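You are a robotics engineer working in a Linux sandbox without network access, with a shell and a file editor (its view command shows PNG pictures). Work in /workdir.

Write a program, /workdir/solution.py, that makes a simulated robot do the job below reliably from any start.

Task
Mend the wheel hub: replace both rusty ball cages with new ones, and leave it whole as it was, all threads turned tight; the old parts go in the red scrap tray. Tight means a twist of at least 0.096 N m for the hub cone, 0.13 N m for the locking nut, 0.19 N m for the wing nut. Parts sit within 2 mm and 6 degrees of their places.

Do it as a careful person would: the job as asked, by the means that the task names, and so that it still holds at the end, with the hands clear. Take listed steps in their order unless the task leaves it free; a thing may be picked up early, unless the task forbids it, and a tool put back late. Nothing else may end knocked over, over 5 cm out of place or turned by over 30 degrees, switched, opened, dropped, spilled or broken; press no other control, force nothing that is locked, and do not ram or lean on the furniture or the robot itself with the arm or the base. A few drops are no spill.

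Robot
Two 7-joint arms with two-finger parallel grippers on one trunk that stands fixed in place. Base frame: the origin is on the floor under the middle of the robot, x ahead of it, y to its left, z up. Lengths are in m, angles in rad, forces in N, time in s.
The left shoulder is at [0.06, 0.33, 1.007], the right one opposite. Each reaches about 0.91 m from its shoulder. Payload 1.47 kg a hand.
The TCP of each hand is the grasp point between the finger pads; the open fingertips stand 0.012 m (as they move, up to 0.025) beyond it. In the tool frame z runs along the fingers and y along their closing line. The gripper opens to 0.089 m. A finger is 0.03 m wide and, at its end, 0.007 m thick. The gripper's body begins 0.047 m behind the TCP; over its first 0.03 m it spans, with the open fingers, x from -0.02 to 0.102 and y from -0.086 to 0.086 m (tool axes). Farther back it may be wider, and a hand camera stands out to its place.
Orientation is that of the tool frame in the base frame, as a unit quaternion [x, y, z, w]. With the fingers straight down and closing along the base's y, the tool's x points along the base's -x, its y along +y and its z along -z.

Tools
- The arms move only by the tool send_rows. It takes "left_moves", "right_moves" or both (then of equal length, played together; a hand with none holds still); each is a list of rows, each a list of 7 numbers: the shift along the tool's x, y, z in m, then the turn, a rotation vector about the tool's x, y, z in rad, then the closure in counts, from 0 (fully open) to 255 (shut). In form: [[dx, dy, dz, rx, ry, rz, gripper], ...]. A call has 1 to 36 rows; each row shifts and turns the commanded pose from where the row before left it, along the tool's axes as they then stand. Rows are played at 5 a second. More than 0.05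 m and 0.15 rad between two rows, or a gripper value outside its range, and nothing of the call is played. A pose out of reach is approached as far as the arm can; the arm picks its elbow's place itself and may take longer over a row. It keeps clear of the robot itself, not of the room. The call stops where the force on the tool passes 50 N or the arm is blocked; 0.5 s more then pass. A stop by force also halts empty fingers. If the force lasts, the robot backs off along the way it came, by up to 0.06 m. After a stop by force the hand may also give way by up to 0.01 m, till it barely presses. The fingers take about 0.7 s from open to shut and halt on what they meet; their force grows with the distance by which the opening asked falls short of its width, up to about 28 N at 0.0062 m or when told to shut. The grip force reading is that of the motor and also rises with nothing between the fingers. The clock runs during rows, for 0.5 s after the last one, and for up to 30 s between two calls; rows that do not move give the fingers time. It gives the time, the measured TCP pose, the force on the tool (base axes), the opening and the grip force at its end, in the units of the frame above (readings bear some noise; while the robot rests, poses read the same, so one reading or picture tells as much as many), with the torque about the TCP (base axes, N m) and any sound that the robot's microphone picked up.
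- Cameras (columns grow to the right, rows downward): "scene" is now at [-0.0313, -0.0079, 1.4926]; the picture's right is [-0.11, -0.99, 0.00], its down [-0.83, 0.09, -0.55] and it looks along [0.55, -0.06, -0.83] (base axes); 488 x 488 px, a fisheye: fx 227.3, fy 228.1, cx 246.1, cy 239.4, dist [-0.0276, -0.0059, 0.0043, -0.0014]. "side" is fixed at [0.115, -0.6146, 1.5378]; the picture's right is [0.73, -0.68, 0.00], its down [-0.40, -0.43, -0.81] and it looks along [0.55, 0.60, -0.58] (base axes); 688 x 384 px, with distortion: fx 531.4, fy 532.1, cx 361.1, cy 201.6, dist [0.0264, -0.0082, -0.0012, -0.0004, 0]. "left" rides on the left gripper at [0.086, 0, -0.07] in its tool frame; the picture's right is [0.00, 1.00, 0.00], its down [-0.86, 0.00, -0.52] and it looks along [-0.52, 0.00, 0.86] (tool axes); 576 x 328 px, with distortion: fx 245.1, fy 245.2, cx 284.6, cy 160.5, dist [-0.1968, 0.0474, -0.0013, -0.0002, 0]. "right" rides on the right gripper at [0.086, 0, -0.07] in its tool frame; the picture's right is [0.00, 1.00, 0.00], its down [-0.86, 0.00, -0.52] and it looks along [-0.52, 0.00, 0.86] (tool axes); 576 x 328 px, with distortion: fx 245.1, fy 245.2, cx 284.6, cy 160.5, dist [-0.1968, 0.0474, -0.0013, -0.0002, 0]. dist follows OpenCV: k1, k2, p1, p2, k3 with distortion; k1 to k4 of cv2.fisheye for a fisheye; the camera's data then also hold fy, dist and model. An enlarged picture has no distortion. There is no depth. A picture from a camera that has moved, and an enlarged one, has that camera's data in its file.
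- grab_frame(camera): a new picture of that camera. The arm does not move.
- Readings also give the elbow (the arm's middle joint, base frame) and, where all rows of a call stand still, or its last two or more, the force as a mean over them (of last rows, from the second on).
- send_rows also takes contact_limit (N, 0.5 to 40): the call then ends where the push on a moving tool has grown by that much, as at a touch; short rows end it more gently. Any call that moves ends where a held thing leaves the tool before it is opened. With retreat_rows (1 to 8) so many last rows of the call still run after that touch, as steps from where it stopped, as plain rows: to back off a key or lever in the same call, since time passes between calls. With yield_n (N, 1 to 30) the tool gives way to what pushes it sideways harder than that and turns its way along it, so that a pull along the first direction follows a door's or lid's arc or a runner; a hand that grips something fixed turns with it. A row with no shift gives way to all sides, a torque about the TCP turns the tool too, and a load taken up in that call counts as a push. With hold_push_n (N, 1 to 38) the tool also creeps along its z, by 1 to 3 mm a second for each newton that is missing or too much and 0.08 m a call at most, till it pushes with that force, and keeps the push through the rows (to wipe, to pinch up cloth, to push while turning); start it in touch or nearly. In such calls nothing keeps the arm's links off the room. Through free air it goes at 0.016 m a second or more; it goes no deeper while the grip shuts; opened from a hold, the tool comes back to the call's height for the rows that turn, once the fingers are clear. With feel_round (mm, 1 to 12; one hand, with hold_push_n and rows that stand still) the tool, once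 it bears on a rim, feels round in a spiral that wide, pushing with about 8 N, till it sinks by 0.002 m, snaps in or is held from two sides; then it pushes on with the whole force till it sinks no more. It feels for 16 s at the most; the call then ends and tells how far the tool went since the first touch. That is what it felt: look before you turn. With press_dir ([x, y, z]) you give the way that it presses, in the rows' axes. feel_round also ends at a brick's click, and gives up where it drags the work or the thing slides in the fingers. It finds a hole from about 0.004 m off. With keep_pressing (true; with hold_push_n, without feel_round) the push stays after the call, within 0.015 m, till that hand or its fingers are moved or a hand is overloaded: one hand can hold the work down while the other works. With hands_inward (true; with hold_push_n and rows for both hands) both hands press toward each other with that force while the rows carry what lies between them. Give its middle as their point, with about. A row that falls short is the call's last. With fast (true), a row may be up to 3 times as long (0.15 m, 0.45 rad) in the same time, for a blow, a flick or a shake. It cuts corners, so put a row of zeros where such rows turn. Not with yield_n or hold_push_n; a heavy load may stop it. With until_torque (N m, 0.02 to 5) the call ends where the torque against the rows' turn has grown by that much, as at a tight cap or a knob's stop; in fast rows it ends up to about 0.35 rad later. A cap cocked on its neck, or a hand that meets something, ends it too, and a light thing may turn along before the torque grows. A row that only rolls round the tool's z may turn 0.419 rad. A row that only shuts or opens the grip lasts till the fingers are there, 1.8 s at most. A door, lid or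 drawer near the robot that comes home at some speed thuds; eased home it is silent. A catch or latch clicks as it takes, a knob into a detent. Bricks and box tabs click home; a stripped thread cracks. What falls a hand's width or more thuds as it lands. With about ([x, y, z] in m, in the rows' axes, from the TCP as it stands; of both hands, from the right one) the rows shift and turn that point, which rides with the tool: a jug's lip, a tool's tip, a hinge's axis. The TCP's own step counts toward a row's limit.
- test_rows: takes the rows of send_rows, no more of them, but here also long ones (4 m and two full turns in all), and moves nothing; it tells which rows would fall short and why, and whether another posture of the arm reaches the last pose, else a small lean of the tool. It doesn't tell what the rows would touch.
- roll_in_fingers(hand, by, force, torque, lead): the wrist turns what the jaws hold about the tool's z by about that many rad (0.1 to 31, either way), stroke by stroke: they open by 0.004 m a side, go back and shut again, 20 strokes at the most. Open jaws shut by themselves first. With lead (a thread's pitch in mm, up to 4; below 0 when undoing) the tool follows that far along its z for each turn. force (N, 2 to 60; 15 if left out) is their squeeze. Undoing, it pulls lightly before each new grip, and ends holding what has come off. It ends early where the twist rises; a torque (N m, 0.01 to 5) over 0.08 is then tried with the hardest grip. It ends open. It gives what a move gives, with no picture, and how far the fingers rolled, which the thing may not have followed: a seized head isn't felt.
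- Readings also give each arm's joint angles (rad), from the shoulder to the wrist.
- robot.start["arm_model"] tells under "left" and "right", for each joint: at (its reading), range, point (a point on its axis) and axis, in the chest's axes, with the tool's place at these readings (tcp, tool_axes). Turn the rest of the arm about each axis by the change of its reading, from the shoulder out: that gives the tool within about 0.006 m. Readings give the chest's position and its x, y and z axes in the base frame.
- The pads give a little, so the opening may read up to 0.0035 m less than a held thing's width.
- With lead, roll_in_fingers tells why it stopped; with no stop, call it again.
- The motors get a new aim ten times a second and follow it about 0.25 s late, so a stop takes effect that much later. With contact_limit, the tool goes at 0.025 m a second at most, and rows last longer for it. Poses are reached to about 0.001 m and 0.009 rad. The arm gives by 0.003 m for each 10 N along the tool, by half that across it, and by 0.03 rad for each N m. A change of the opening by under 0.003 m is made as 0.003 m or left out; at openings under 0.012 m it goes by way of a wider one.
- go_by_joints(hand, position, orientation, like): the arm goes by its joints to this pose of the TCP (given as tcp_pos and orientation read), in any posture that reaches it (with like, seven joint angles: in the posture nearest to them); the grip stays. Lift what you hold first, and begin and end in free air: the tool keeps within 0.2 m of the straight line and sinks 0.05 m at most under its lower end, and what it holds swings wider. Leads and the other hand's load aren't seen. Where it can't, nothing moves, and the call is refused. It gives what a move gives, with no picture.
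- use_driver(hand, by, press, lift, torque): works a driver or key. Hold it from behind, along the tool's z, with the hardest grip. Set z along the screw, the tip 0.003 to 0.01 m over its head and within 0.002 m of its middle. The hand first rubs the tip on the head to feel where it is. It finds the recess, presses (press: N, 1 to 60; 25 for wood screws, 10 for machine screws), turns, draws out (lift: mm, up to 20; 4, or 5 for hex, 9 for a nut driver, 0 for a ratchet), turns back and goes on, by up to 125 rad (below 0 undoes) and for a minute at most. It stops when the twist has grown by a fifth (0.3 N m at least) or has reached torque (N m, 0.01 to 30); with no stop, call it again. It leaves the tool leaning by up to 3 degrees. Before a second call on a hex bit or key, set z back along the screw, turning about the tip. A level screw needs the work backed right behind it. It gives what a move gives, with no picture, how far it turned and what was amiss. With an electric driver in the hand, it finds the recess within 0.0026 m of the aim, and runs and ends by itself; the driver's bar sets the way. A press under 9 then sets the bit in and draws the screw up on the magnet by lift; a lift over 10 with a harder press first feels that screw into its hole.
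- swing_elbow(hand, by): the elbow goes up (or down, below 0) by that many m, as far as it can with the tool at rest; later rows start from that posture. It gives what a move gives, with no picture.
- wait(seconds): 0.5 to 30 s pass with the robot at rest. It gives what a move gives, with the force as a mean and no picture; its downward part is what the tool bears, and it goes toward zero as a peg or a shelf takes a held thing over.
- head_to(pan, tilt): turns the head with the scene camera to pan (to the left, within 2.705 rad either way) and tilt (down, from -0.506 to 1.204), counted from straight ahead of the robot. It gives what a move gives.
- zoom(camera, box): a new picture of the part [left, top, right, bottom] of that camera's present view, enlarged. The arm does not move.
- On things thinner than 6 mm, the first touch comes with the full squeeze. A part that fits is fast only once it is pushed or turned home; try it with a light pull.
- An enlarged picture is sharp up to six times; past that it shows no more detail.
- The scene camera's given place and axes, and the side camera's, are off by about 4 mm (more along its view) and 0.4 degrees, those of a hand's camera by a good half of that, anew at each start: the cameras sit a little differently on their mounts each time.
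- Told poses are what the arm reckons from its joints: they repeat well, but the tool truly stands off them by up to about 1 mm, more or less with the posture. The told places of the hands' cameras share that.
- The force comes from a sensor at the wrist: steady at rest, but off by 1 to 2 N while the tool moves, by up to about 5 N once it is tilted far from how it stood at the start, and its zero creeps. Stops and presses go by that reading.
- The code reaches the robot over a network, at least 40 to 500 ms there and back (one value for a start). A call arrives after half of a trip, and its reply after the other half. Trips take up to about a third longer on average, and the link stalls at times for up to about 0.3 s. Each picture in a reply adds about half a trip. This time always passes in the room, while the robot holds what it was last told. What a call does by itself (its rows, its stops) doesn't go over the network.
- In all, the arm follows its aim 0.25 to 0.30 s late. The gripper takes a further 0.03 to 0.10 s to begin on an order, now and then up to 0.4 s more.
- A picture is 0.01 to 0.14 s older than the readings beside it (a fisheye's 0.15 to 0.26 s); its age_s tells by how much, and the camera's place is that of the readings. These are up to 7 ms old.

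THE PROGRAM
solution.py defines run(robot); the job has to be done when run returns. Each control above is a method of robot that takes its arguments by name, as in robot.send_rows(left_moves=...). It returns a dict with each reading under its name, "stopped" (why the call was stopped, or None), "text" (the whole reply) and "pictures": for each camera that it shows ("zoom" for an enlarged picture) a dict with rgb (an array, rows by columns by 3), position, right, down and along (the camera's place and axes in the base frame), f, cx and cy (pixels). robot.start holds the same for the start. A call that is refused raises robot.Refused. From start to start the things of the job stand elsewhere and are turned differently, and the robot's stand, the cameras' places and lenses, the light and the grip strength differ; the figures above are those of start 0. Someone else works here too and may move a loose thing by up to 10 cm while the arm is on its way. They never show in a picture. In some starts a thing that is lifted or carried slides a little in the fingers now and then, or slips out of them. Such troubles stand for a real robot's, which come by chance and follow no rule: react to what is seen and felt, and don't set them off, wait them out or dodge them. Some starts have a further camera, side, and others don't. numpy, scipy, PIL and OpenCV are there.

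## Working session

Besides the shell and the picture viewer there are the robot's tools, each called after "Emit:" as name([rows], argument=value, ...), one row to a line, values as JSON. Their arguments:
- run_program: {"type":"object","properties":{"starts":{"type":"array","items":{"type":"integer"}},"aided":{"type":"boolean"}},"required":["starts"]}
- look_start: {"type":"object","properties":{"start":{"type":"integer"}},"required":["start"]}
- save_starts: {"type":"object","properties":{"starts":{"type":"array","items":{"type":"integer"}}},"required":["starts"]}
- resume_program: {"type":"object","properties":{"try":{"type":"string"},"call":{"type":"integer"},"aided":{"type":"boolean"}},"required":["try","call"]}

Start 0 reads:
time: 0.0
left_tcp_pos: [0.3546, 0.1662, 1.1487]
left_orientation: [0.0, 1.0, 0.0, 0.0]
left_ft_force: [0.0, 0.0, 0.1]
left_wrist_torque: [0.0, 0.0, 0.0]
left_gripper_width: 0.0888
left_grip_force: 0.1
left_joint angles: [1.203, -0.511, -0.475, 1.929, -0.227, 1.674, -2.384]
left_elbow: [0.0451, 0.4349, 1.2849]
right_tcp_pos: [0.3853, -0.0687, 1.0987]
right_orientation: [0.0, 1.0, 0.0, 0.0]
right_ft_force: [-0.1, 0.1, 0.0]
right_wrist_torque: [-0.01, -0.01, 0.0]
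right_gripper_width: 0.0888
right_grip_force: 0.0
right_joint angles: [0.674, -0.201, 0.003, 1.878, 0.0, 1.466, -2.466]
right_elbow: [0.054, -0.3338, 1.3049]
chest position: [-0.0002, -0.0, 1.0068]
chest axes: [[1.0, -0.0002, 0.0], [0.0002, 1.0, 0.0], [0.0, 0.0, 1.0]]
head pan, tilt: [-0.112, 0.988]
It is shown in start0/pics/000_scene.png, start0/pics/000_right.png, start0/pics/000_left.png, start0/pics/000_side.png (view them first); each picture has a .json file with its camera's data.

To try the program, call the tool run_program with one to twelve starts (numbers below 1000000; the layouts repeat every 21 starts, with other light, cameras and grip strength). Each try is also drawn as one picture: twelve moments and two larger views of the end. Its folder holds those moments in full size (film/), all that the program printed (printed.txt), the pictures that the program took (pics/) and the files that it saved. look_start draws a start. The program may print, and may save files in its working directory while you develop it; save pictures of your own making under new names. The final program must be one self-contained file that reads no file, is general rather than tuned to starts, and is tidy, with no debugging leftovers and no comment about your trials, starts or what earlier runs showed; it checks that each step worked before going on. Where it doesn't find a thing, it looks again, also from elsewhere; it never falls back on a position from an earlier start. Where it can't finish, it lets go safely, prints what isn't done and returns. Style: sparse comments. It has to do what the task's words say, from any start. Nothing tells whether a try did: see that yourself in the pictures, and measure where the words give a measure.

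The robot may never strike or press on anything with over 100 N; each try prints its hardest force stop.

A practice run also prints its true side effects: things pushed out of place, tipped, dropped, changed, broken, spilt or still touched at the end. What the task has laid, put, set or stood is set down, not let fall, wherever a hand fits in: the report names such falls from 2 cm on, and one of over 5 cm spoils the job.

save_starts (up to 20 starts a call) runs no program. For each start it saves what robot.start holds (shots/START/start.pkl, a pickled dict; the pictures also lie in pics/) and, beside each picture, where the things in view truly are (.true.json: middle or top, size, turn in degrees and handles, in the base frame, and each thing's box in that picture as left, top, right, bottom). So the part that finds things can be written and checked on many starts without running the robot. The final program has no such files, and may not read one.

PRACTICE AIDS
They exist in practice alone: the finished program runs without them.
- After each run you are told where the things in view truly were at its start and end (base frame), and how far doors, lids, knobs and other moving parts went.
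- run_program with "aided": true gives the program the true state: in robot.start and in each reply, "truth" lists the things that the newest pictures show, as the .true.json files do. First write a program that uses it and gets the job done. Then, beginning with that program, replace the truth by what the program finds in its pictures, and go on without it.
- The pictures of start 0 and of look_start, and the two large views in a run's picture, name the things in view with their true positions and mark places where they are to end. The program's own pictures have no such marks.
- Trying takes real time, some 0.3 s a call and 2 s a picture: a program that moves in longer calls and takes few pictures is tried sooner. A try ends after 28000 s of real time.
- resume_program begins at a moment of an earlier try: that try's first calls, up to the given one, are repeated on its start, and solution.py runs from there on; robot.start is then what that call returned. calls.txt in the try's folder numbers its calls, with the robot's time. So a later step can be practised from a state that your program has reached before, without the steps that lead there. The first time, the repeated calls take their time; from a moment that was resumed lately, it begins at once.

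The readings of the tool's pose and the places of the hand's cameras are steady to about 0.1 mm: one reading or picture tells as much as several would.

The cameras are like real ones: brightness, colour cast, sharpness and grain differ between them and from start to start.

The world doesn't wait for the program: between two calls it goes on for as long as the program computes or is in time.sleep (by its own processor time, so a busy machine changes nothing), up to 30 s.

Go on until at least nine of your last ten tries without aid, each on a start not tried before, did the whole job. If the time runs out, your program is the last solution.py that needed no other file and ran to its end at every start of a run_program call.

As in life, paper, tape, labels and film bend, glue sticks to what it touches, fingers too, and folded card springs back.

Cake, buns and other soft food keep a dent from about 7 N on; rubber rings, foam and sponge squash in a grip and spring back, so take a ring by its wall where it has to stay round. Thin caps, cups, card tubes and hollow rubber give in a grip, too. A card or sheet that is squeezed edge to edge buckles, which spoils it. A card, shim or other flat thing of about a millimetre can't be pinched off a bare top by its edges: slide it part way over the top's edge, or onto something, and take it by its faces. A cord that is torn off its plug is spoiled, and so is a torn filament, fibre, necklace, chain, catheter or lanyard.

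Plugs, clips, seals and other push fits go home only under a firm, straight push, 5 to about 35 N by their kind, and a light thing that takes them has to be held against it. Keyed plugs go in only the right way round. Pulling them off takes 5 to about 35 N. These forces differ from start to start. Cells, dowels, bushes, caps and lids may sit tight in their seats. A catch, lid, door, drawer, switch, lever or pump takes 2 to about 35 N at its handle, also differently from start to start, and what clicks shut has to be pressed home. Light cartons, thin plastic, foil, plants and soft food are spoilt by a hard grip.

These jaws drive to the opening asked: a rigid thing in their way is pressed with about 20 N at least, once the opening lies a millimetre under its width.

```bash
cd /workdir; ls -laR . | head -50; cat start0/pics/*.json; nproc; free -g; python3 -c "import sys, numpy, scipy, cv2; print(sys.version, numpy.__version__, scipy.__version__, cv2.__version__)"
```

```text
.:
total 16
drwxr-xr-x  4 agent agent 4096 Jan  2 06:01 .
drwxr-xr-x 22 root  root  4096 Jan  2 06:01 ..
drwxr-xr-x  2 agent agent 4096 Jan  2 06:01 pics
drwxr-xr-x  3 agent agent 4096 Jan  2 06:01 start0

./pics:
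total 8
drwxr-xr-x 2 agent agent 4096 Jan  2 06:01 .
drwxr-xr-x 4 agent agent 4096 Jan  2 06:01 ..

./start0:
total 12
drwxr-xr-x 3 agent agent 4096 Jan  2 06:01 .
drwxr-xr-x 4 agent agent 4096 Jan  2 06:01 ..
drwxr-xr-x 2 agent agent 4096 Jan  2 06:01 pics

./start0/pics:
total 1340
drwxr-xr-x 2 agent agent   4096 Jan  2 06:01 .
drwxr-xr-x 3 agent agent   4096 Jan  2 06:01 ..
-rw-r--r-- 1 agent agent    276 Jan  1  1970 000_left.json
-rw-r--r-- 1 agent agent 281873 Jan  1  1970 000_left.png
-rw-r--r-- 1 agent agent    277 Jan  1  1970 000_right.json
-rw-r--r-- 1 agent agent 254376 Jan  1  1970 000_right.png
-rw-r--r-- 1 agent agent    278 Jan  1  1970 000_scene.json
-rw-r--r-- 1 agent agent 323132 Jan  1  1970 000_scene.png
-rw-r--r-- 1 agent agent    277 Jan  1  1970 000_side.json
-rw-r--r-- 1 agent agent 480920 Jan  1  1970 000_side.png
{"position": [0.2696, 0.1656, 1.2186], "right": [0.0013, 1.0, -0.0016], "down": [0.8557, -0.0002, 0.5175], "along": [0.5175, -0.002, -0.8557], "f": 245.1, "cx": 284.6, "cy": 160.5, "fy": 245.2, "dist": [-0.1968, 0.0474, -0.0013, -0.0002, 0], "model": "radial", "age_s": 0.016}{"position": [0.2994, -0.0696, 1.1701], "right": [0.0003, 1.0, -0.0016], "down": [0.8556, 0.0006, 0.5177], "along": [0.5177, -0.0016, -0.8556], "f": 245.1, "cx": 284.6, "cy": 160.5, "fy": 245.2, "dist": [-0.1968, 0.0474, -0.0013, -0.0002, 0], "model": "radial", "age_s": 0.033}{"position": [-0.0313, -0.0079, 1.4926], "right": [-0.111, -0.9938, 0.0], "down": [-0.8295, 0.0927, -0.5507], "along": [0.5473, -0.0611, -0.8347], "f": 227.3, "cx": 246.1, "cy": 239.4, "fy": 228.1, "dist": [-0.0276, -0.0059, 0.0043, -0.0014], "model": "fisheye", "age_s": 0.209}{"position": [0.115, -0.6146, 1.5378], "right": [0.7324, -0.6808, 0.0], "down": [-0.3969, -0.427, -0.8125], "along": [0.5532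, 0.5951, -0.5829], "f": 531.4, "cx": 361.1, "cy": 201.6, "fy": 532.1, "dist": [0.0264, -0.0082, -0.0012, -0.0004, 0], "model": "radial", "age_s": 0.041}2
               total        used        free      shared  buff/cache   available
Mem:               3           0           3           0           0           3
Swap:              0           0           0
3.13.15 (main, Aug  5 2026, 12:25:43) [GCC 15.3.0] 2.3.5 1.16.1 4.12.0
```

View /workdir/start0/pics/000_scene.png

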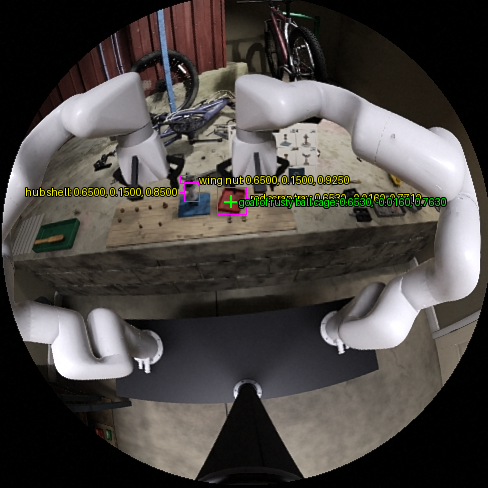

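View /workdir/start0/pics/000_right.png

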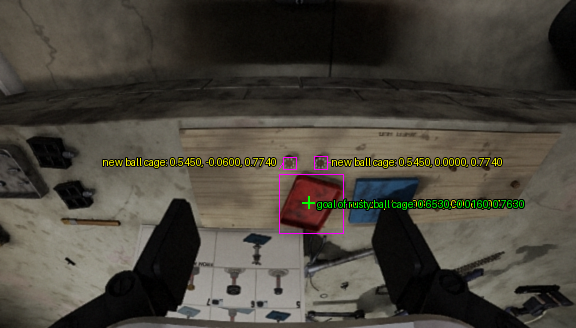

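View /workdir/start0/pics/000_left.png

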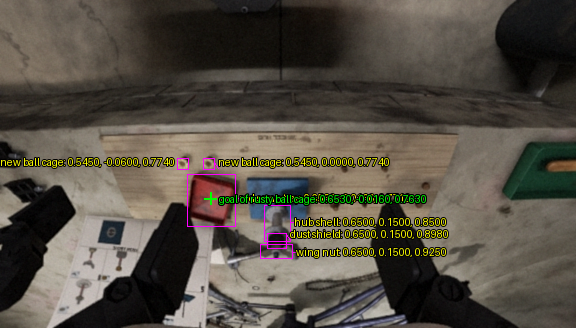

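View /workdir/start0/pics/000_side.png

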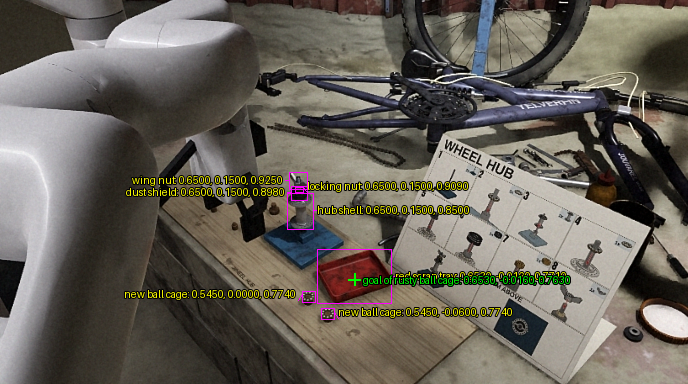

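Emit:
save_starts(starts=[0,1,2,3,4,5,6,7,8,9,10,11,12,13,14,15,16,17,18,19])

```text
shots/0: start.pkl, pics/000_scene.true.json, pics/000_right.true.json, pics/000_left.true.json, pics/000_side.true.json
shots/1: start.pkl, pics/000_scene.true.json, pics/000_right.true.json, pics/000_left.true.json, pics/000_side.true.json
shots/2: start.pkl, pics/000_scene.true.json, pics/000_right.true.json, pics/000_left.true.json, pics/000_side.true.json
shots/3: start.pkl, pics/000_scene.true.json, pics/000_right.true.json, pics/000_left.true.json, pics/000_side.true.json
shots/4: start.pkl, pics/000_scene.true.json, pics/000_right.true.json, pics/000_left.true.json, pics/000_side.true.json
shots/5: start.pkl, pics/000_scene.true.json, pics/000_right.true.json, pics/000_left.true.json, pics/000_side.true.json
shots/6: start.pkl, pics/000_scene.true.json, pics/000_right.true.json, pics/000_left.true.json, pics/000_side.true.json
shots/7: start.pkl, pics/000_scene.true.json, pics/000_right.true.json, pics/000_left.true.json, pics/000_side.true.json
shots/8: start.pkl, pics/000_scene.true.json, pics/000_right.true.json, pics/000_left.true.json, pics/000_side.true.json
shots/9: start.pkl, pics/000_scene.true.json, pics/000_right.true.json, pics/000_left.true.json, pics/000_side.true.json
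shots/10: start.pkl, pics/000_scene.true.json, pics/000_right.true.json, pics/000_left.true.json, pics/000_side.true.json
shots/11: start.pkl, pics/000_scene.true.json, pics/000_right.true.json, pics/000_left.true.json, pics/000_side.true.json
shots/12: start.pkl, pics/000_scene.true.json, pics/000_right.true.json, pics/000_left.true.json, pics/000_side.true.json
shots/13: start.pkl, pics/000_scene.true.json, pics/000_right.true.json, pics/000_left.true.json, pics/000_side.true.json
shots/14: start.pkl, pics/000_scene.true.json, pics/000_right.true.json, pics/000_left.true.json, pics/000_side.true.json
shots/15: start.pkl, pics/000_scene.true.json, pics/000_right.true.json, pics/000_left.true.json, pics/000_side.true.json
shots/16: start.pkl, pics/000_scene.true.json, pics/000_right.true.json, pics/000_left.true.json, pics/000_side.true.json
shots/17: start.pkl, pics/000_scene.true.json, pics/000_right.true.json, pics/000_left.true.json, pics/000_side.true.json
shots/18: start.pkl, pics/000_scene.true.json, pics/000_right.true.json, pics/000_left.true.json, pics/000_side.true.json
shots/19: start.pkl, pics/000_scene.true.json, pics/000_right.true.json, pics/000_left.true.json, pics/000_side.true.json
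```

```bash
cd /workdir; ls shots/0 shots/0/pics; for c in scene right left side; do echo $c; cat shots/0/pics/000_$c.true.json; echo; done; python3 -c "
import pickle
d=pickle.load(open('shots/0/start.pkl','rb'))
for k,v in d.items():
    if k=='pictures':
        for c,p in v.items(): print(c,{a:(b if a!='rgb' else b.shape) for a,b in p.items()})
    else: print(k,repr(v))
"
```

```text
shots/0:
pics
start.pkl

shots/0/pics:
000_left.json
000_left.png
000_left.true.json
000_right.json
000_right.png
000_right.true.json
000_scene.json
000_scene.png
000_scene.true.json
000_side.json
000_side.png
000_side.true.json
scene
{"time_s": 0.0, "things": [{"name": "new ball cage", "centre": [0.545, 0.0, 0.774], "size": [0.026, 0.026, 0.006], "yaw": -90.0, "tilt": 0, "foot_top_z": [0.771, 0.777]}, {"name": "hub shell", "centre": [0.65, 0.15, 0.85], "size": [0.052, 0.052, 0.072], "yaw": -90.0, "tilt": 0, "foot_top_z": [0.814, 0.886], "box": [184, 182, 199, 201]}, {"name": "new ball cage", "centre": [0.545, -0.06, 0.774], "size": [0.026, 0.026, 0.006], "yaw": -90.0, "tilt": 0, "foot_top_z": [0.771, 0.777]}, {"name": "dust shield", "centre": [0.65, 0.15, 0.898], "size": [0.035, 0.035, 0.013], "yaw": -90.0, "tilt": 0, "foot_top_z": [0.892, 0.905]}, {"name": "locking nut", "centre": [0.65, 0.15, 0.909], "size": [0.017, 0.02, 0.008], "yaw": -90.0, "tilt": 0, "foot_top_z": [0.905, 0.913]}, {"name": "wing nut", "centre": [0.65, 0.15, 0.925], "size": [0.058, 0.019, 0.023], "yaw": -90.0, "tilt": 0, "foot_top_z": [0.913, 0.936], "box": [180, 175, 195, 183]}, {"name": "red scrap tray", "top": [0.653, -0.016, 0.763], "size": [0.12, 0.09], "yaw": -19.0}, {"name": "red scrap tray", "centre": [0.653, -0.016, 0.771], "size": [0.13, 0.1, 0.024], "yaw": -19.0, "tilt": 0, "foot_top_z": [0.759, 0.783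], "box": [217, 187, 246, 214]}]}
right
{"time_s": 0.0, "things": [{"name": "new ball cage", "centre": [0.545, 0.0, 0.774], "size": [0.026, 0.026, 0.006], "yaw": -90.0, "tilt": 0, "foot_top_z": [0.771, 0.777], "box": [314, 156, 327, 169]}, {"name": "hub shell", "centre": [0.65, 0.15, 0.85], "size": [0.052, 0.052, 0.072], "yaw": -90.0, "tilt": 0, "foot_top_z": [0.814, 0.886]}, {"name": "new ball cage", "centre": [0.545, -0.06, 0.774], "size": [0.026, 0.026, 0.006], "yaw": -90.0, "tilt": 0, "foot_top_z": [0.771, 0.777], "box": [283, 157, 296, 169]}, {"name": "dust shield", "centre": [0.65, 0.15, 0.898], "size": [0.035, 0.035, 0.013], "yaw": -90.0, "tilt": 0, "foot_top_z": [0.892, 0.905]}, {"name": "locking nut", "centre": [0.65, 0.15, 0.909], "size": [0.017, 0.02, 0.008], "yaw": -90.0, "tilt": 0, "foot_top_z": [0.905, 0.913]}, {"name": "wing nut", "centre": [0.65, 0.15, 0.925], "size": [0.058, 0.019, 0.023], "yaw": -90.0, "tilt": 0, "foot_top_z": [0.913, 0.936]}, {"name": "red scrap tray", "top": [0.653, -0.016, 0.763], "size": [0.12, 0.09], "yaw": -19.0}, {"name": "red scrap tray", "centre": [0.653, -0.016, 0.771], "size": [0.13, 0.1, 0.024], "yaw": -19.0, "tilt": 0, "foot_top_z": [0.759, 0.783], "box": [279, 174, 343, 233]}]}
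left
{"time_s": 0.0, "things": [{"name": "new ball cage", "centre": [0.545, 0.0, 0.774], "size": [0.026, 0.026, 0.006], "yaw": -90.0, "tilt": 0, "foot_top_z": [0.771, 0.777], "box": [203, 158, 214, 169]}, {"name": "hub shell", "centre": [0.65, 0.15, 0.85], "size": [0.052, 0.052, 0.072], "yaw": -90.0, "tilt": 0, "foot_top_z": [0.814, 0.886], "box": [264, 205, 290, 241]}, {"name": "new ball cage", "centre": [0.545, -0.06, 0.774], "size": [0.026, 0.026, 0.006], "yaw": -90.0, "tilt": 0, "foot_top_z": [0.771, 0.777], "box": [177, 158, 188, 169]}, {"name": "dust shield", "centre": [0.65, 0.15, 0.898], "size": [0.035, 0.035, 0.013], "yaw": -90.0, "tilt": 0, "foot_top_z": [0.892, 0.905], "box": [267, 233, 286, 248]}, {"name": "locking nut", "centre": [0.65, 0.15, 0.909], "size": [0.017, 0.02, 0.008], "yaw": -90.0, "tilt": 0, "foot_top_z": [0.905, 0.913]}, {"name": "wing nut", "centre": [0.65, 0.15, 0.925], "size": [0.058, 0.019, 0.023], "yaw": -90.0, "tilt": 0, "foot_top_z": [0.913, 0.936], "box": [260, 244, 292, 258]}, {"name": "red scrap tray", "top": [0.653, -0.016, 0.763], "size": [0.12, 0.09], "yaw": -19.0}, {"name": "red scrap tray", "centre": [0.653, -0.016, 0.771], "size": [0.13, 0.1, 0.024], "yaw": -19.0, "tilt": 0, "foot_top_z": [0.759, 0.783], "box": [187, 174, 235, 226]}]}
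side
{"time_s": 0.0, "things": [{"name": "new ball cage", "centre": [0.545, 0.0, 0.774], "size": [0.026, 0.026, 0.006], "yaw": -90.0, "tilt": 0, "foot_top_z": [0.771, 0.777], "box": [302, 291, 315, 302]}, {"name": "hub shell", "centre": [0.65, 0.15, 0.85], "size": [0.052, 0.052, 0.072], "yaw": -90.0, "tilt": 0, "foot_top_z": [0.814, 0.886], "box": [287, 193, 313, 229]}, {"name": "new ball cage", "centre": [0.545, -0.06, 0.774], "size": [0.026, 0.026, 0.006], "yaw": -90.0, "tilt": 0, "foot_top_z": [0.771, 0.777], "box": [321, 308, 334, 319]}, {"name": "dust shield", "centre": [0.65, 0.15, 0.898], "size": [0.035, 0.035, 0.013], "yaw": -90.0, "tilt": 0, "foot_top_z": [0.892, 0.905], "box": [291, 186, 307, 200]}, {"name": "locking nut", "centre": [0.65, 0.15, 0.909], "size": [0.017, 0.02, 0.008], "yaw": -90.0, "tilt": 0, "foot_top_z": [0.905, 0.913], "box": [295, 187, 303, 192]}, {"name": "wing nut", "centre": [0.65, 0.15, 0.925], "size": [0.058, 0.019, 0.023], "yaw": -90.0, "tilt": 0, "foot_top_z": [0.913, 0.936], "box": [289, 172, 307, 189]}, {"name": "red scrap tray", "top": [0.653, -0.016, 0.763], "size": [0.12, 0.09], "yaw": -19.0}, {"name": "red scrap tray", "centre": [0.653, -0.016, 0.771], "size": [0.13, 0.1, 0.024], "yaw": -19.0, "tilt": 0, "foot_top_z": [0.759, 0.783], "box": [317, 249, 391, 303]}]}
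stopped None
text 'time: 0.0\nleft_tcp_pos: [0.3546, 0.1662, 1.1487]\nleft_orientation: [0.0, 1.0, 0.0, 0.0]\nleft_ft_force: [0.0, 0.0, 0.1]\nleft_wrist_torque: [0.0, 0.0, 0.0]\nleft_gripper_width: 0.0888\nleft_grip_force: 0.1\nleft_joint angles: [1.203, -0.511, -0.475, 1.929, -0.227, 1.674, -2.384]\nleft_elbow: [0.0451, 0.4349, 1.2849]\nright_tcp_pos: [0.3853, -0.0687, 1.0987]\nright_orientation: [0.0, 1.0, 0.0, 0.0]\nright_ft_force: [-0.1, 0.1, 0.0]\nright_wrist_torque: [-0.01, -0.01, 0.0]\nright_gripper_width: 0.0888\nright_grip_force: 0.0\nright_joint angles: [0.674, -0.201, 0.003, 1.878, 0.0, 1.466, -2.466]\nright_elbow: [0.054, -0.3338, 1.3049]\nchest position: [-0.0002, -0.0, 1.0068]\nchest axes: [[1.0, -0.0002, 0.0], [0.0002, 1.0, 0.0], [0.0, 0.0, 1.0]]\nhead pan, tilt: [-0.112, 0.988]'
time 0.0
left_tcp_pos [0.3546, 0.1662, 1.1487]
left_orientation [0.0, 1.0, 0.0, 0.0]
left_ft_force [0.0, 0.0, 0.1]
left_wrist_torque [0.0, 0.0, 0.0]
left_gripper_width 0.0888
left_grip_force 0.1
left_joint angles [1.203, -0.511, -0.475, 1.929, -0.227, 1.674, -2.384]
left_elbow [0.0451, 0.4349, 1.2849]
right_tcp_pos [0.3853, -0.0687, 1.0987]
right_orientation [0.0, 1.0, 0.0, 0.0]
right_ft_force [-0.1, 0.1, 0.0]
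right_wrist_torque [-0.01, -0.01, 0.0]
right_gripper_width 0.0888
right_grip_force 0.0
right_joint angles [0.674, -0.201, 0.003, 1.878, 0.0, 1.466, -2.466]
right_elbow [0.054, -0.3338, 1.3049]
chest position [-0.0002, -0.0, 1.0068]
chest axes [[1.0, -0.0002, 0.0], [0.0002, 1.0, 0.0], [0.0, 0.0, 1.0]]
head pan, tilt [-0.112, 0.988]
scene {'position': array([-0.0313, -0.0079,  1.4926]), 'right': array([-0.111 , -0.9938,  0.    ]), 'down': array([-0.8295,  0.0927, -0.5507]), 'along': array([ 0.5473, -0.0611, -0.8347]), 'f': 227.3, 'cx': 246.1, 'cy': 239.4, 'fy': 228.1, 'dist': array([-0.0276, -0.0059,  0.0043, -0.0014]), 'model': 'fisheye', 'age_s': 0.209, 'rgb': (488, 488, 3)}
right {'position': array([ 0.2994, -0.0696,  1.1701]), 'right': array([ 3.0e-04,  1.0e+00, -1.6e-03]), 'down': array([8.556e-01, 6.000e-04, 5.177e-01]), 'along': array([ 0.5177, -0.0016, -0.8556]), 'f': 245.1, 'cx': 284.6, 'cy': 160.5, 'fy': 245.2, 'dist': array([-0.1968,  0.0474, -0.0013, -0.0002,  0.    ]), 'model': 'radial', 'age_s': 0.033, 'rgb': (328, 576, 3)}
left {'position': array([0.2696, 0.1656, 1.2186]), 'right': array([ 0.0013,  1.    , -0.0016]), 'down': array([ 8.557e-01, -2.000e-04,  5.175e-01]), 'along': array([ 0.5175, -0.002 , -0.8557]), 'f': 245.1, 'cx': 284.6, 'cy': 160.5, 'fy': 245.2, 'dist': array([-0.1968,  0.0474, -0.0013, -0.0002,  0.    ]), 'model': 'radial', 'age_s': 0.016, 'rgb': (328, 576, 3)}
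side {'position': array([ 0.115 , -0.6146,  1.5378]), 'right': array([ 0.7324, -0.6808,  0.    ]), 'down': array([-0.3969, -0.427 , -0.8125]), 'along': array([ 0.5532,  0.5951, -0.5829]), 'f': 531.4, 'cx': 361.1, 'cy': 201.6, 'fy': 532.1, 'dist': array([ 0.0264, -0.0082, -0.0012, -0.0004,  0.    ]), 'model': 'radial', 'age_s': 0.041, 'rgb': (384, 688, 3)}
arm_model {'left': {'at': [1.20183, -0.51191, -0.47421, 1.92929, -0.22689, 1.67325, -2.38464], 'range': [[-3.05433, 3.05433], [-2.02458, 2.05949], [-3.05433, 3.05433], [-0.05236, 3.15905], [-3.05433, 3.05433], [-1.65806, 3.10669], [-3.05433, 3.05433]], 'point': [[0.06, 0.33, 0.0], [0.06, 0.33, 0.0], [0.0082, 0.4639, 0.2554], [0.0453, 0.4345, 0.2783], [0.2992, 0.2184, 0.3885], [0.2992, 0.2184, 0.3885], [0.3544, 0.1662, 0.2915]], 'axis': [[0.0, 0.0, -1.0], [0.9327, 0.3607, 0.0], [0.1767, -0.4569, -0.8718], [0.6862, 0.6922, -0.2237], [-0.7228, 0.6834, -0.1023], [0.687, 0.7266, 0.0001], [-0.0001, 0.0, 1.0]], 'slides': [False, False, False, False, False, False, False], 'tcp': [0.3545, 0.1662, 0.1417], 'tool_axes': [[-1.0, 0.0005, -0.0001], [0.0005, 1.0, 0.0], [0.0001, 0.0, -1.0]]}, 'right': {'at': [0.67352, -0.20159, 0.00297, 1.87763, 0.00035, 1.46573, -2.46545], 'range': [[-3.05433, 3.05433], [-2.02458, 2.05949], [-3.05433, 3.05433], [-0.05236, 3.15905], [-3.05433, 3.05433], [-1.65806, 3.10669], [-3.05433, 3.05433]], 'point': [[0.06, -0.33, 0.0], [0.06, -0.33, 0.0], [0.0142, -0.3666, 0.2871], [0.0543, -0.3344, 0.2976], [0.3262, -0.116, 0.3387], [0.3262, -0.116, 0.3387], [0.3854, -0.0684, 0.2416]], 'axis': [[0.0, 0.0, 1.0], [-0.6238, 0.7816, 0.0], [-0.1564, -0.1249, 0.9798], [-0.6261, 0.7797, -0.0006], [0.7754, 0.6226, -0.1051], [-0.6261, 0.7797, -0.0003], [0.0, -0.0004, -1.0]], 'slides': [False, False, False, False, False,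 False, False], 'tcp': [0.3854, -0.0685, 0.0918], 'tool_axes': [[-1.0, -0.0004, 0.0], [-0.0004, 1.0, -0.0004], [0.0, -0.0004, -1.0]]}}
```

```bash
cd /workdir; cat > /tmp/a.py <<'E'
import pickle, json, numpy as np, cv2
for s in range(20):
    d=pickle.load(open(f'shots/{s}/start.pkl','rb'))
    t=json.load(open(f'shots/{s}/pics/000_scene.true.json'))
    al={}
    for c in d['pictures']:
        for th in json.load(open(f'shots/{s}/pics/000_{c}.true.json'))['things']:
            if 'centre' in th: al[(th['name'],tuple(th['centre']))]=th
    print(s, list(d['pictures']), d['left_tcp_pos'], d['right_tcp_pos'], d['chest position'], d['head pan, tilt'], d['pictures']['left']['rgb'].shape, d['pictures']['left']['f'])
    for k,th in al.items(): print('    ',th['name'],th['centre'],th['size'],th['yaw'],th['foot_top_z'])
E
python3 /tmp/a.py
```

```text
0 ['scene', 'right', 'left', 'side'] [0.3546, 0.1662, 1.1487] [0.3853, -0.0687, 1.0987] [-0.0002, -0.0, 1.0068] [-0.112, 0.988] (328, 576, 3) 245.1
     new ball cage [0.545, 0.0, 0.774] [0.026, 0.026, 0.006] -90.0 [0.771, 0.777]
     hub shell [0.65, 0.15, 0.85] [0.052, 0.052, 0.072] -90.0 [0.814, 0.886]
     new ball cage [0.545, -0.06, 0.774] [0.026, 0.026, 0.006] -90.0 [0.771, 0.777]
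     dust shield [0.65, 0.15, 0.898] [0.035, 0.035, 0.013] -90.0 [0.892, 0.905]
     locking nut [0.65, 0.15, 0.909] [0.017, 0.02, 0.008] -90.0 [0.905, 0.913]
     wing nut [0.65, 0.15, 0.925] [0.058, 0.019, 0.023] -90.0 [0.913, 0.936]
     red scrap tray [0.653, -0.016, 0.771] [0.13, 0.1, 0.024] -19.0 [0.759, 0.783]
1 ['scene', 'right', 'left', 'side'] [0.3582, 0.2924, 1.1342] [0.3853, -0.069, 1.1037] [0.0, -0.0002, 1.0071] [0.532, 0.422] (328, 576, 3) 245.1
     new ball cage [0.545, 0.1, 0.774] [0.026, 0.026, 0.006] -90.0 [0.771, 0.777]
     hub shell [0.65, 0.25, 0.85] [0.052, 0.052, 0.072] -90.0 [0.814, 0.886]
     new ball cage [0.545, 0.04, 0.774] [0.026, 0.026, 0.006] -90.0 [0.771, 0.777]
     dust shield [0.65, 0.25, 0.898] [0.035, 0.035, 0.013] -90.0 [0.892, 0.905]
     locking nut [0.65, 0.25, 0.909] [0.017, 0.02, 0.008] -90.0 [0.905, 0.913]
     wing nut [0.65, 0.25, 0.925] [0.058, 0.019, 0.023] -90.0 [0.913, 0.936]
     red scrap tray [0.642, 0.066, 0.771] [0.13, 0.1, 0.024] 98.0 [0.759, 0.783]
2 ['scene', 'right', 'left', 'side'] [0.3562, 0.1632, 1.1827] [0.3574, -0.1604, 1.1244] [0.0001, 0.0, 1.0069] [-0.131, 0.881] (328, 576, 3) 245.1
     new ball cage [0.545, -0.1, 0.774] [0.026, 0.026, 0.006] -90.0 [0.771, 0.777]
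     hub shell [0.65, 0.05, 0.85] [0.052, 0.052, 0.072] -90.0 [0.814, 0.886]
     new ball cage [0.545, -0.16, 0.774] [0.026, 0.026, 0.006] -90.0 [0.771, 0.777]
     dust shield [0.65, 0.05, 0.898] [0.035, 0.035, 0.013] -90.0 [0.892, 0.905]
     locking nut [0.65, 0.05, 0.909] [0.017, 0.02, 0.008] -90.0 [0.905, 0.913]
     wing nut [0.65, 0.05, 0.925] [0.058, 0.019, 0.023] -90.0 [0.913, 0.936]
3 ['scene', 'right', 'left', 'side'] [0.3172, 0.2293, 1.1639] [0.3813, -0.0885, 1.1525] [0.0, 0.0001, 1.0072] [-0.339, 0.791] (328, 576, 3) 245.1
     new ball cage [0.545, 0.05, 0.774] [0.026, 0.026, 0.006] -90.0 [0.771, 0.777]
     hub shell [0.65, 0.2, 0.85] [0.052, 0.052, 0.072] -90.0 [0.814, 0.886]
     new ball cage [0.545, -0.01, 0.774] [0.026, 0.026, 0.006] -90.0 [0.771, 0.777]
     dust shield [0.65, 0.2, 0.898] [0.035, 0.035, 0.013] -90.0 [0.892, 0.905]
     locking nut [0.65, 0.2, 0.909] [0.017, 0.02, 0.008] -90.0 [0.905, 0.913]
     wing nut [0.65, 0.2, 0.925] [0.058, 0.019, 0.023] -90.0 [0.913, 0.936]
4 ['scene', 'right', 'left', 'side'] [0.3557, 0.1643, 1.1706] [0.3748, -0.1134, 1.0911] [0.0001, -0.0001, 1.0068] [-0.073, 0.428] (328, 576, 3) 245.1
     new ball cage [0.545, 0.0, 0.774] [0.026, 0.026, 0.006] -90.0 [0.771, 0.777]
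     hub shell [0.65, 0.15, 0.85] [0.052, 0.052, 0.072] -90.0 [0.814, 0.886]
     new ball cage [0.545, -0.06, 0.774] [0.026, 0.026, 0.006] -90.0 [0.771, 0.777]
     dust shield [0.65, 0.15, 0.898] [0.035, 0.035, 0.013] -90.0 [0.892, 0.905]
     locking nut [0.65, 0.15, 0.909] [0.017, 0.02, 0.008] -90.0 [0.905, 0.913]
     wing nut [0.65, 0.15, 0.925] [0.058, 0.019, 0.023] -90.0 [0.913, 0.936]
     rusty ball cage [0.65, 0.15, 0.886] [0.026, 0.026, 0.006] -90.0 [0.883, 0.889]
     red scrap tray [0.643, -0.076, 0.771] [0.13, 0.1, 0.024] 77.0 [0.759, 0.783]
5 ['scene', 'right', 'left', 'side'] [0.3353, 0.2023, 1.1842] [0.3786, -0.1011, 1.1392] [-0.0, -0.0001, 1.0068] [0.023, 0.845] (328, 576, 3) 245.1
     new ball cage [0.495, -0.05, 0.774] [0.026, 0.026, 0.006] -90.0 [0.771, 0.777]
     hub shell [0.6, 0.1, 0.85] [0.052, 0.052, 0.072] -90.0 [0.814, 0.886]
     new ball cage [0.495, -0.11, 0.774] [0.026, 0.026, 0.006] -90.0 [0.771, 0.777]
     dust shield [0.6, 0.1, 0.898] [0.035, 0.035, 0.013] -90.0 [0.892, 0.905]
     wing nut [0.6, 0.1, 0.925] [0.058, 0.019, 0.023] -90.0 [0.913, 0.936]
     red scrap tray [0.615, -0.13, 0.771] [0.13, 0.1, 0.024] -90.0 [0.759, 0.783]
6 ['scene', 'right', 'left', 'side'] [0.3852, 0.2558, 1.0952] [0.3709, -0.1266, 1.1778] [-0.0001, -0.0, 1.007] [0.489, 0.457] (328, 576, 3) 245.1
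     new ball cage [0.595, 0.0, 0.774] [0.026, 0.026, 0.006] -90.0 [0.771, 0.777]
     hub shell [0.7, 0.15, 0.85] [0.052, 0.052, 0.072] -90.0 [0.814, 0.886]
     new ball cage [0.595, -0.06, 0.774] [0.026, 0.026, 0.006] -90.0 [0.771, 0.777]
     dust shield [0.7, 0.15, 0.898] [0.035, 0.035, 0.013] -90.0 [0.892, 0.905]
     locking nut [0.7, 0.15, 0.909] [0.017, 0.02, 0.008] -90.0 [0.905, 0.913]
     wing nut [0.7, 0.15, 0.925] [0.058, 0.019, 0.023] -90.0 [0.913, 0.936]
     hub board [0.66, 0.15, 0.767] [0.84, 0.26, 0.035] -90.0 [0.75, 0.785]
7 ['scene', 'right', 'left', 'side'] [0.3492, 0.177, 1.1617] [0.3848, -0.0727, 1.1513] [-0.0001, 0.0003, 1.0069] [0.147, 0.86] (328, 576, 3) 245.1
     new ball cage [0.545, 0.0, 0.774] [0.026, 0.026, 0.006] -90.0 [0.771, 0.777]
     hub shell [0.65, 0.15, 0.85] [0.052, 0.052, 0.072] -90.0 [0.814, 0.886]
     new ball cage [0.545, -0.06, 0.774] [0.026, 0.026, 0.006] -90.0 [0.771, 0.777]
     dust shield [0.65, 0.15, 0.898] [0.035, 0.035, 0.013] -90.0 [0.892, 0.905]
     locking nut [0.65, 0.15, 0.909] [0.017, 0.02, 0.008] -90.0 [0.905, 0.913]
     wing nut [0.65, 0.15, 0.925] [0.058, 0.019, 0.023] -90.0 [0.913, 0.936]
8 ['scene', 'right', 'left', 'side'] [0.3019, 0.2491, 1.1792] [0.3181, -0.0395, 1.1442] [0.0, -0.0001, 1.0072] [0.206, 0.843] (328, 576, 3) 245.1
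     new ball cage [0.545, 0.05, 0.774] [0.026, 0.026, 0.006] -90.0 [0.771, 0.777]
     hub shell [0.65, 0.2, 0.85] [0.052, 0.052, 0.072] -90.0 [0.814, 0.886]
     new ball cage [0.545, -0.01, 0.774] [0.026, 0.026, 0.006] -90.0 [0.771, 0.777]
     dust shield [0.65, 0.2, 0.898] [0.035, 0.035, 0.013] -90.0 [0.892, 0.905]
     locking nut [0.65, 0.2, 0.909] [0.017, 0.02, 0.008] -90.0 [0.905, 0.913]
     wing nut [0.65, 0.2, 0.925] [0.058, 0.019, 0.023] -90.0 [0.913, 0.936]
9 ['scene', 'right', 'left', 'side'] [0.415, 0.2045, 1.0901] [0.3644, -0.1434, 1.1701] [0.0, 0.0, 1.007] [0.079, 0.817] (328, 576, 3) 245.1
     new ball cage [0.545, -0.05, 0.774] [0.026, 0.026, 0.006] -90.0 [0.771, 0.777]
     hub shell [0.65, 0.1, 0.85] [0.052, 0.052, 0.072] -90.0 [0.814, 0.886]
     new ball cage [0.545, -0.11, 0.774] [0.026, 0.026, 0.006] -90.0 [0.771, 0.777]
     dust shield [0.65, 0.1, 0.898] [0.035, 0.035, 0.013] -90.0 [0.892, 0.905]
     locking nut [0.65, 0.1, 0.909] [0.017, 0.02, 0.008] -90.0 [0.905, 0.913]
     wing nut [0.65, 0.1, 0.925] [0.058, 0.019, 0.023] -90.0 [0.913, 0.936]
     hub board [0.61, 0.1, 0.767] [0.84, 0.26, 0.035] -90.0 [0.75, 0.785]
     axle jig [0.65, 0.1, 0.848] [0.14, 0.12, 0.178] -90.0 [0.759, 0.937]
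10 ['scene', 'right', 'left', 'side'] [0.3632, 0.1485, 1.1062] [0.3578, -0.1593, 1.094] [-0.0001, -0.0, 1.007] [0.021, 0.785] (328, 576, 3) 245.1
     new ball cage [0.595, -0.05, 0.774] [0.026, 0.026, 0.006] -90.0 [0.771, 0.777]
     hub shell [0.7, 0.1, 0.85] [0.052, 0.052, 0.072] -90.0 [0.814, 0.886]
     new ball cage [0.595, -0.11, 0.774] [0.026, 0.026, 0.006] -90.0 [0.771, 0.777]
     dust shield [0.7, 0.1, 0.898] [0.035, 0.035, 0.013] -90.0 [0.892, 0.905]
     locking nut [0.7, 0.1, 0.909] [0.017, 0.02, 0.008] -90.0 [0.905, 0.913]
     wing nut [0.7, 0.1, 0.925] [0.058, 0.019, 0.023] -90.0 [0.913, 0.936]
11 ['scene', 'right', 'left', 'side'] [0.3568, 0.1639, 1.1293] [0.3546, -0.1654, 1.1322] [-0.0001, 0.0, 1.0067] [-0.449, 0.972] (328, 576, 3) 245.1
     new ball cage [0.495, -0.05, 0.774] [0.026, 0.026, 0.006] -90.0 [0.771, 0.777]
     hub shell [0.6, 0.1, 0.85] [0.052, 0.052, 0.072] -90.0 [0.814, 0.886]
     new ball cage [0.495, -0.11, 0.774] [0.026, 0.026, 0.006] -90.0 [0.771, 0.777]
     dust shield [0.6, 0.1, 0.898] [0.035, 0.035, 0.013] -90.0 [0.892, 0.905]
     locking nut [0.6, 0.1, 0.909] [0.017, 0.02, 0.008] -90.0 [0.905, 0.913]
     wing nut [0.6, 0.1, 0.925] [0.058, 0.019, 0.023] -90.0 [0.913, 0.936]
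     hub board [0.56, 0.1, 0.767] [0.84, 0.26, 0.035] -90.0 [0.75, 0.785]
     axle jig [0.6, 0.1, 0.848] [0.14, 0.12, 0.178] -90.0 [0.759, 0.937]
12 ['scene', 'right', 'left', 'side'] [0.4192, 0.1952, 1.0894] [0.3838, -0.0782, 1.1486] [-0.0, -0.0001, 1.007] [-0.049, 0.785] (328, 576, 3) 245.1
     new ball cage [0.595, 0.0, 0.774] [0.026, 0.026, 0.006] -90.0 [0.771, 0.777]
     hub shell [0.7, 0.15, 0.85] [0.052, 0.052, 0.072] -90.0 [0.814, 0.886]
     new ball cage [0.595, -0.06, 0.774] [0.026, 0.026, 0.006] -90.0 [0.771, 0.777]
     dust shield [0.7, 0.15, 0.898] [0.035, 0.035, 0.013] -90.0 [0.892, 0.905]
     locking nut [0.7, 0.15, 0.909] [0.017, 0.02, 0.008] -90.0 [0.905, 0.913]
     wing nut [0.7, 0.15, 0.925] [0.058, 0.019, 0.023] -90.0 [0.913, 0.936]
     hub board [0.66, 0.15, 0.767] [0.84, 0.26, 0.035] -90.0 [0.75, 0.785]
     axle jig [0.7, 0.15, 0.848] [0.14, 0.12, 0.178] -90.0 [0.759, 0.937]
13 ['scene', 'right', 'left', 'side'] [0.3413, 0.1914, 1.1548] [0.3662, -0.1387, 1.1731] [0.0, -0.0002, 1.0072] [0.271, 0.913] (328, 576, 3) 245.1
     new ball cage [0.545, 0.0, 0.774] [0.026, 0.026, 0.006] -90.0 [0.771, 0.777]
     hub shell [0.65, 0.15, 0.85] [0.052, 0.052, 0.072] -90.0 [0.814, 0.886]
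     new ball cage [0.545, -0.06, 0.774] [0.026, 0.026, 0.006] -90.0 [0.771, 0.777]
     dust shield [0.65, 0.15, 0.898] [0.035, 0.035, 0.013] -90.0 [0.892, 0.905]
     locking nut [0.65, 0.15, 0.909] [0.017, 0.02, 0.008] -90.0 [0.905, 0.913]
     wing nut [0.65, 0.15, 0.925] [0.058, 0.019, 0.023] -90.0 [0.913, 0.936]
14 ['scene', 'right', 'left', 'side'] [0.4031, 0.2273, 1.0853] [0.3772, -0.1064, 1.144] [0.0, -0.0, 1.007] [0.105, 0.806] (328, 576, 3) 245.1
     new ball cage [0.545, 0.05, 0.774] [0.026, 0.026, 0.006] -90.0 [0.771, 0.777]
     hub shell [0.65, 0.2, 0.85] [0.052, 0.052, 0.072] -90.0 [0.814, 0.886]
     new ball cage [0.545, -0.01, 0.774] [0.026, 0.026, 0.006] -90.0 [0.771, 0.777]
     dust shield [0.65, 0.2, 0.898] [0.035, 0.035, 0.013] -90.0 [0.892, 0.905]
     locking nut [0.65, 0.2, 0.909] [0.017, 0.02, 0.008] -90.0 [0.905, 0.913]
     wing nut [0.65, 0.2, 0.925] [0.058, 0.019, 0.023] -90.0 [0.913, 0.936]
     hub board [0.61, 0.2, 0.767] [0.84, 0.26, 0.035] -90.0 [0.75, 0.785]
     axle jig [0.65, 0.2, 0.848] [0.14, 0.12, 0.178] -90.0 [0.759, 0.937]
15 ['scene', 'right', 'left', 'side'] [0.4034, 0.2273, 1.1107] [0.3572, -0.1608, 1.0929] [0.0001, -0.0001, 1.007] [-0.347, 1.035] (328, 576, 3) 245.1
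     new ball cage [0.545, -0.05, 0.774] [0.026, 0.026, 0.006] -90.0 [0.771, 0.777]
     hub shell [0.65, 0.1, 0.85] [0.052, 0.052, 0.072] -90.0 [0.814, 0.886]
     new ball cage [0.545, -0.11, 0.774] [0.026, 0.026, 0.006] -90.0 [0.771, 0.777]
     dust shield [0.65, 0.1, 0.898] [0.035, 0.035, 0.013] -90.0 [0.892, 0.905]
     locking nut [0.65, 0.1, 0.909] [0.017, 0.02, 0.008] -90.0 [0.905, 0.913]
     wing nut [0.65, 0.1, 0.925] [0.058, 0.019, 0.023] -90.0 [0.913, 0.936]
     rusty ball cage [0.65, 0.1, 0.886] [0.026, 0.026, 0.006] -90.0 [0.883, 0.889]
     hub board [0.61, 0.1, 0.767] [0.84, 0.26, 0.035] -90.0 [0.75, 0.785]
     axle jig [0.65, 0.1, 0.848] [0.14, 0.12, 0.178] -90.0 [0.759, 0.937]
16 ['scene', 'right', 'left', 'side'] [0.3641, 0.1436, 1.1381] [0.3739, -0.1162, 1.0997] [0.0001, 0.0, 1.0072] [0.007, 0.771] (328, 576, 3) 245.1
     new ball cage [0.595, -0.05, 0.774] [0.026, 0.026, 0.006] -90.0 [0.771, 0.777]
     hub shell [0.7, 0.1, 0.85] [0.052, 0.052, 0.072] -90.0 [0.814, 0.886]
     new ball cage [0.595, -0.11, 0.774] [0.026, 0.026, 0.006] -90.0 [0.771, 0.777]
     dust shield [0.7, 0.1, 0.898] [0.035, 0.035, 0.013] -90.0 [0.892, 0.905]
     locking nut [0.7, 0.1, 0.909] [0.017, 0.02, 0.008] -90.0 [0.905, 0.913]
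     wing nut [0.7, 0.1, 0.925] [0.058, 0.019, 0.023] -90.0 [0.913, 0.936]
17 ['scene', 'right', 'left', 'side'] [0.3504, 0.1753, 1.1019] [0.3708, -0.1247, 1.1052] [-0.0001, -0.0, 1.007] [-0.169, 0.956] (328, 576, 3) 245.1
     new ball cage [0.545, -0.05, 0.774] [0.026, 0.026, 0.006] -90.0 [0.771, 0.777]
     hub shell [0.65, 0.1, 0.85] [0.052, 0.052, 0.072] -90.0 [0.814, 0.886]
     new ball cage [0.545, -0.11, 0.774] [0.026, 0.026, 0.006] -90.0 [0.771, 0.777]
     dust shield [0.65, 0.1, 0.898] [0.035, 0.035, 0.013] -90.0 [0.892, 0.905]
     locking nut [0.65, 0.1, 0.909] [0.017, 0.02, 0.008] -90.0 [0.905, 0.913]
     wing nut [0.65, 0.1, 0.925] [0.058, 0.019, 0.023] -90.0 [0.913, 0.936]
     hub board [0.61, 0.1, 0.767] [0.84, 0.26, 0.035] -90.0 [0.75, 0.785]
     red scrap tray [0.665, -0.13, 0.771] [0.13, 0.1, 0.024] -90.0 [0.759, 0.783]
18 ['scene', 'right', 'left', 'side'] [0.3486, 0.1786, 1.1394] [0.3589, -0.1562, 1.102] [0.0001, -0.0001, 1.0069] [-0.084, 0.766] (328, 576, 3) 245.1
     new ball cage [0.595, -0.05, 0.774] [0.026, 0.026, 0.006] -90.0 [0.771, 0.777]
     hub shell [0.7, 0.1, 0.85] [0.052, 0.052, 0.072] -90.0 [0.814, 0.886]
     new ball cage [0.595, -0.11, 0.774] [0.026, 0.026, 0.006] -90.0 [0.771, 0.777]
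     dust shield [0.7, 0.1, 0.898] [0.035, 0.035, 0.013] -90.0 [0.892, 0.905]
     locking nut [0.7, 0.1, 0.909] [0.017, 0.02, 0.008] -90.0 [0.905, 0.913]
     wing nut [0.7, 0.1, 0.925] [0.058, 0.019, 0.023] -90.0 [0.913, 0.936]
19 ['scene', 'right', 'left', 'side'] [0.3511, 0.1734, 1.1413] [0.354, -0.1661, 1.1064] [0.0001, -0.0, 1.0071] [-0.007, 0.75] (328, 576, 3) 245.1
     new ball cage [0.595, -0.05, 0.774] [0.026, 0.026, 0.006] -90.0 [0.771, 0.777]
     hub shell [0.7, 0.1, 0.85] [0.052, 0.052, 0.072] -90.0 [0.814, 0.886]
     new ball cage [0.595, -0.11, 0.774] [0.026, 0.026, 0.006] -90.0 [0.771, 0.777]
     dust shield [0.7, 0.1, 0.898] [0.035, 0.035, 0.013] -90.0 [0.892, 0.905]
     locking nut [0.7, 0.1, 0.909] [0.017, 0.02, 0.008] -90.0 [0.905, 0.913]
     wing nut [0.7, 0.1, 0.925] [0.058, 0.019, 0.023] -90.0 [0.913, 0.936]
```

```bash
cd /workdir; mkdir -p /tmp/v; cat > /tmp/a.py <<'E'
import pickle, json, numpy as np, cv2
for cam in ['side','left','right','scene']:
    ims=[]
    for s in range(20):
        d=pickle.load(open(f'shots/{s}/start.pkl','rb'))
        im=d['pictures'][cam]['rgb'][:,:,::-1].copy()
        cv2.putText(im,str(s),(5,25),0,0.9,(0,255,255),2)
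        ims.append(im)
    n=3 if cam!='scene' else 4
    for k in range(2):
        sub=ims[k*9:k*9+9] if cam!='scene' else ims[k*8:k*8+8]
        rows=[np.hstack(sub[i:i+n]) for i in range(0,len(sub),n)]
        cv2.imwrite(f'/tmp/v/{cam}{k}.png',np.vstack(rows))
E
python3 /tmp/a.py
```

```text
(no output)
```

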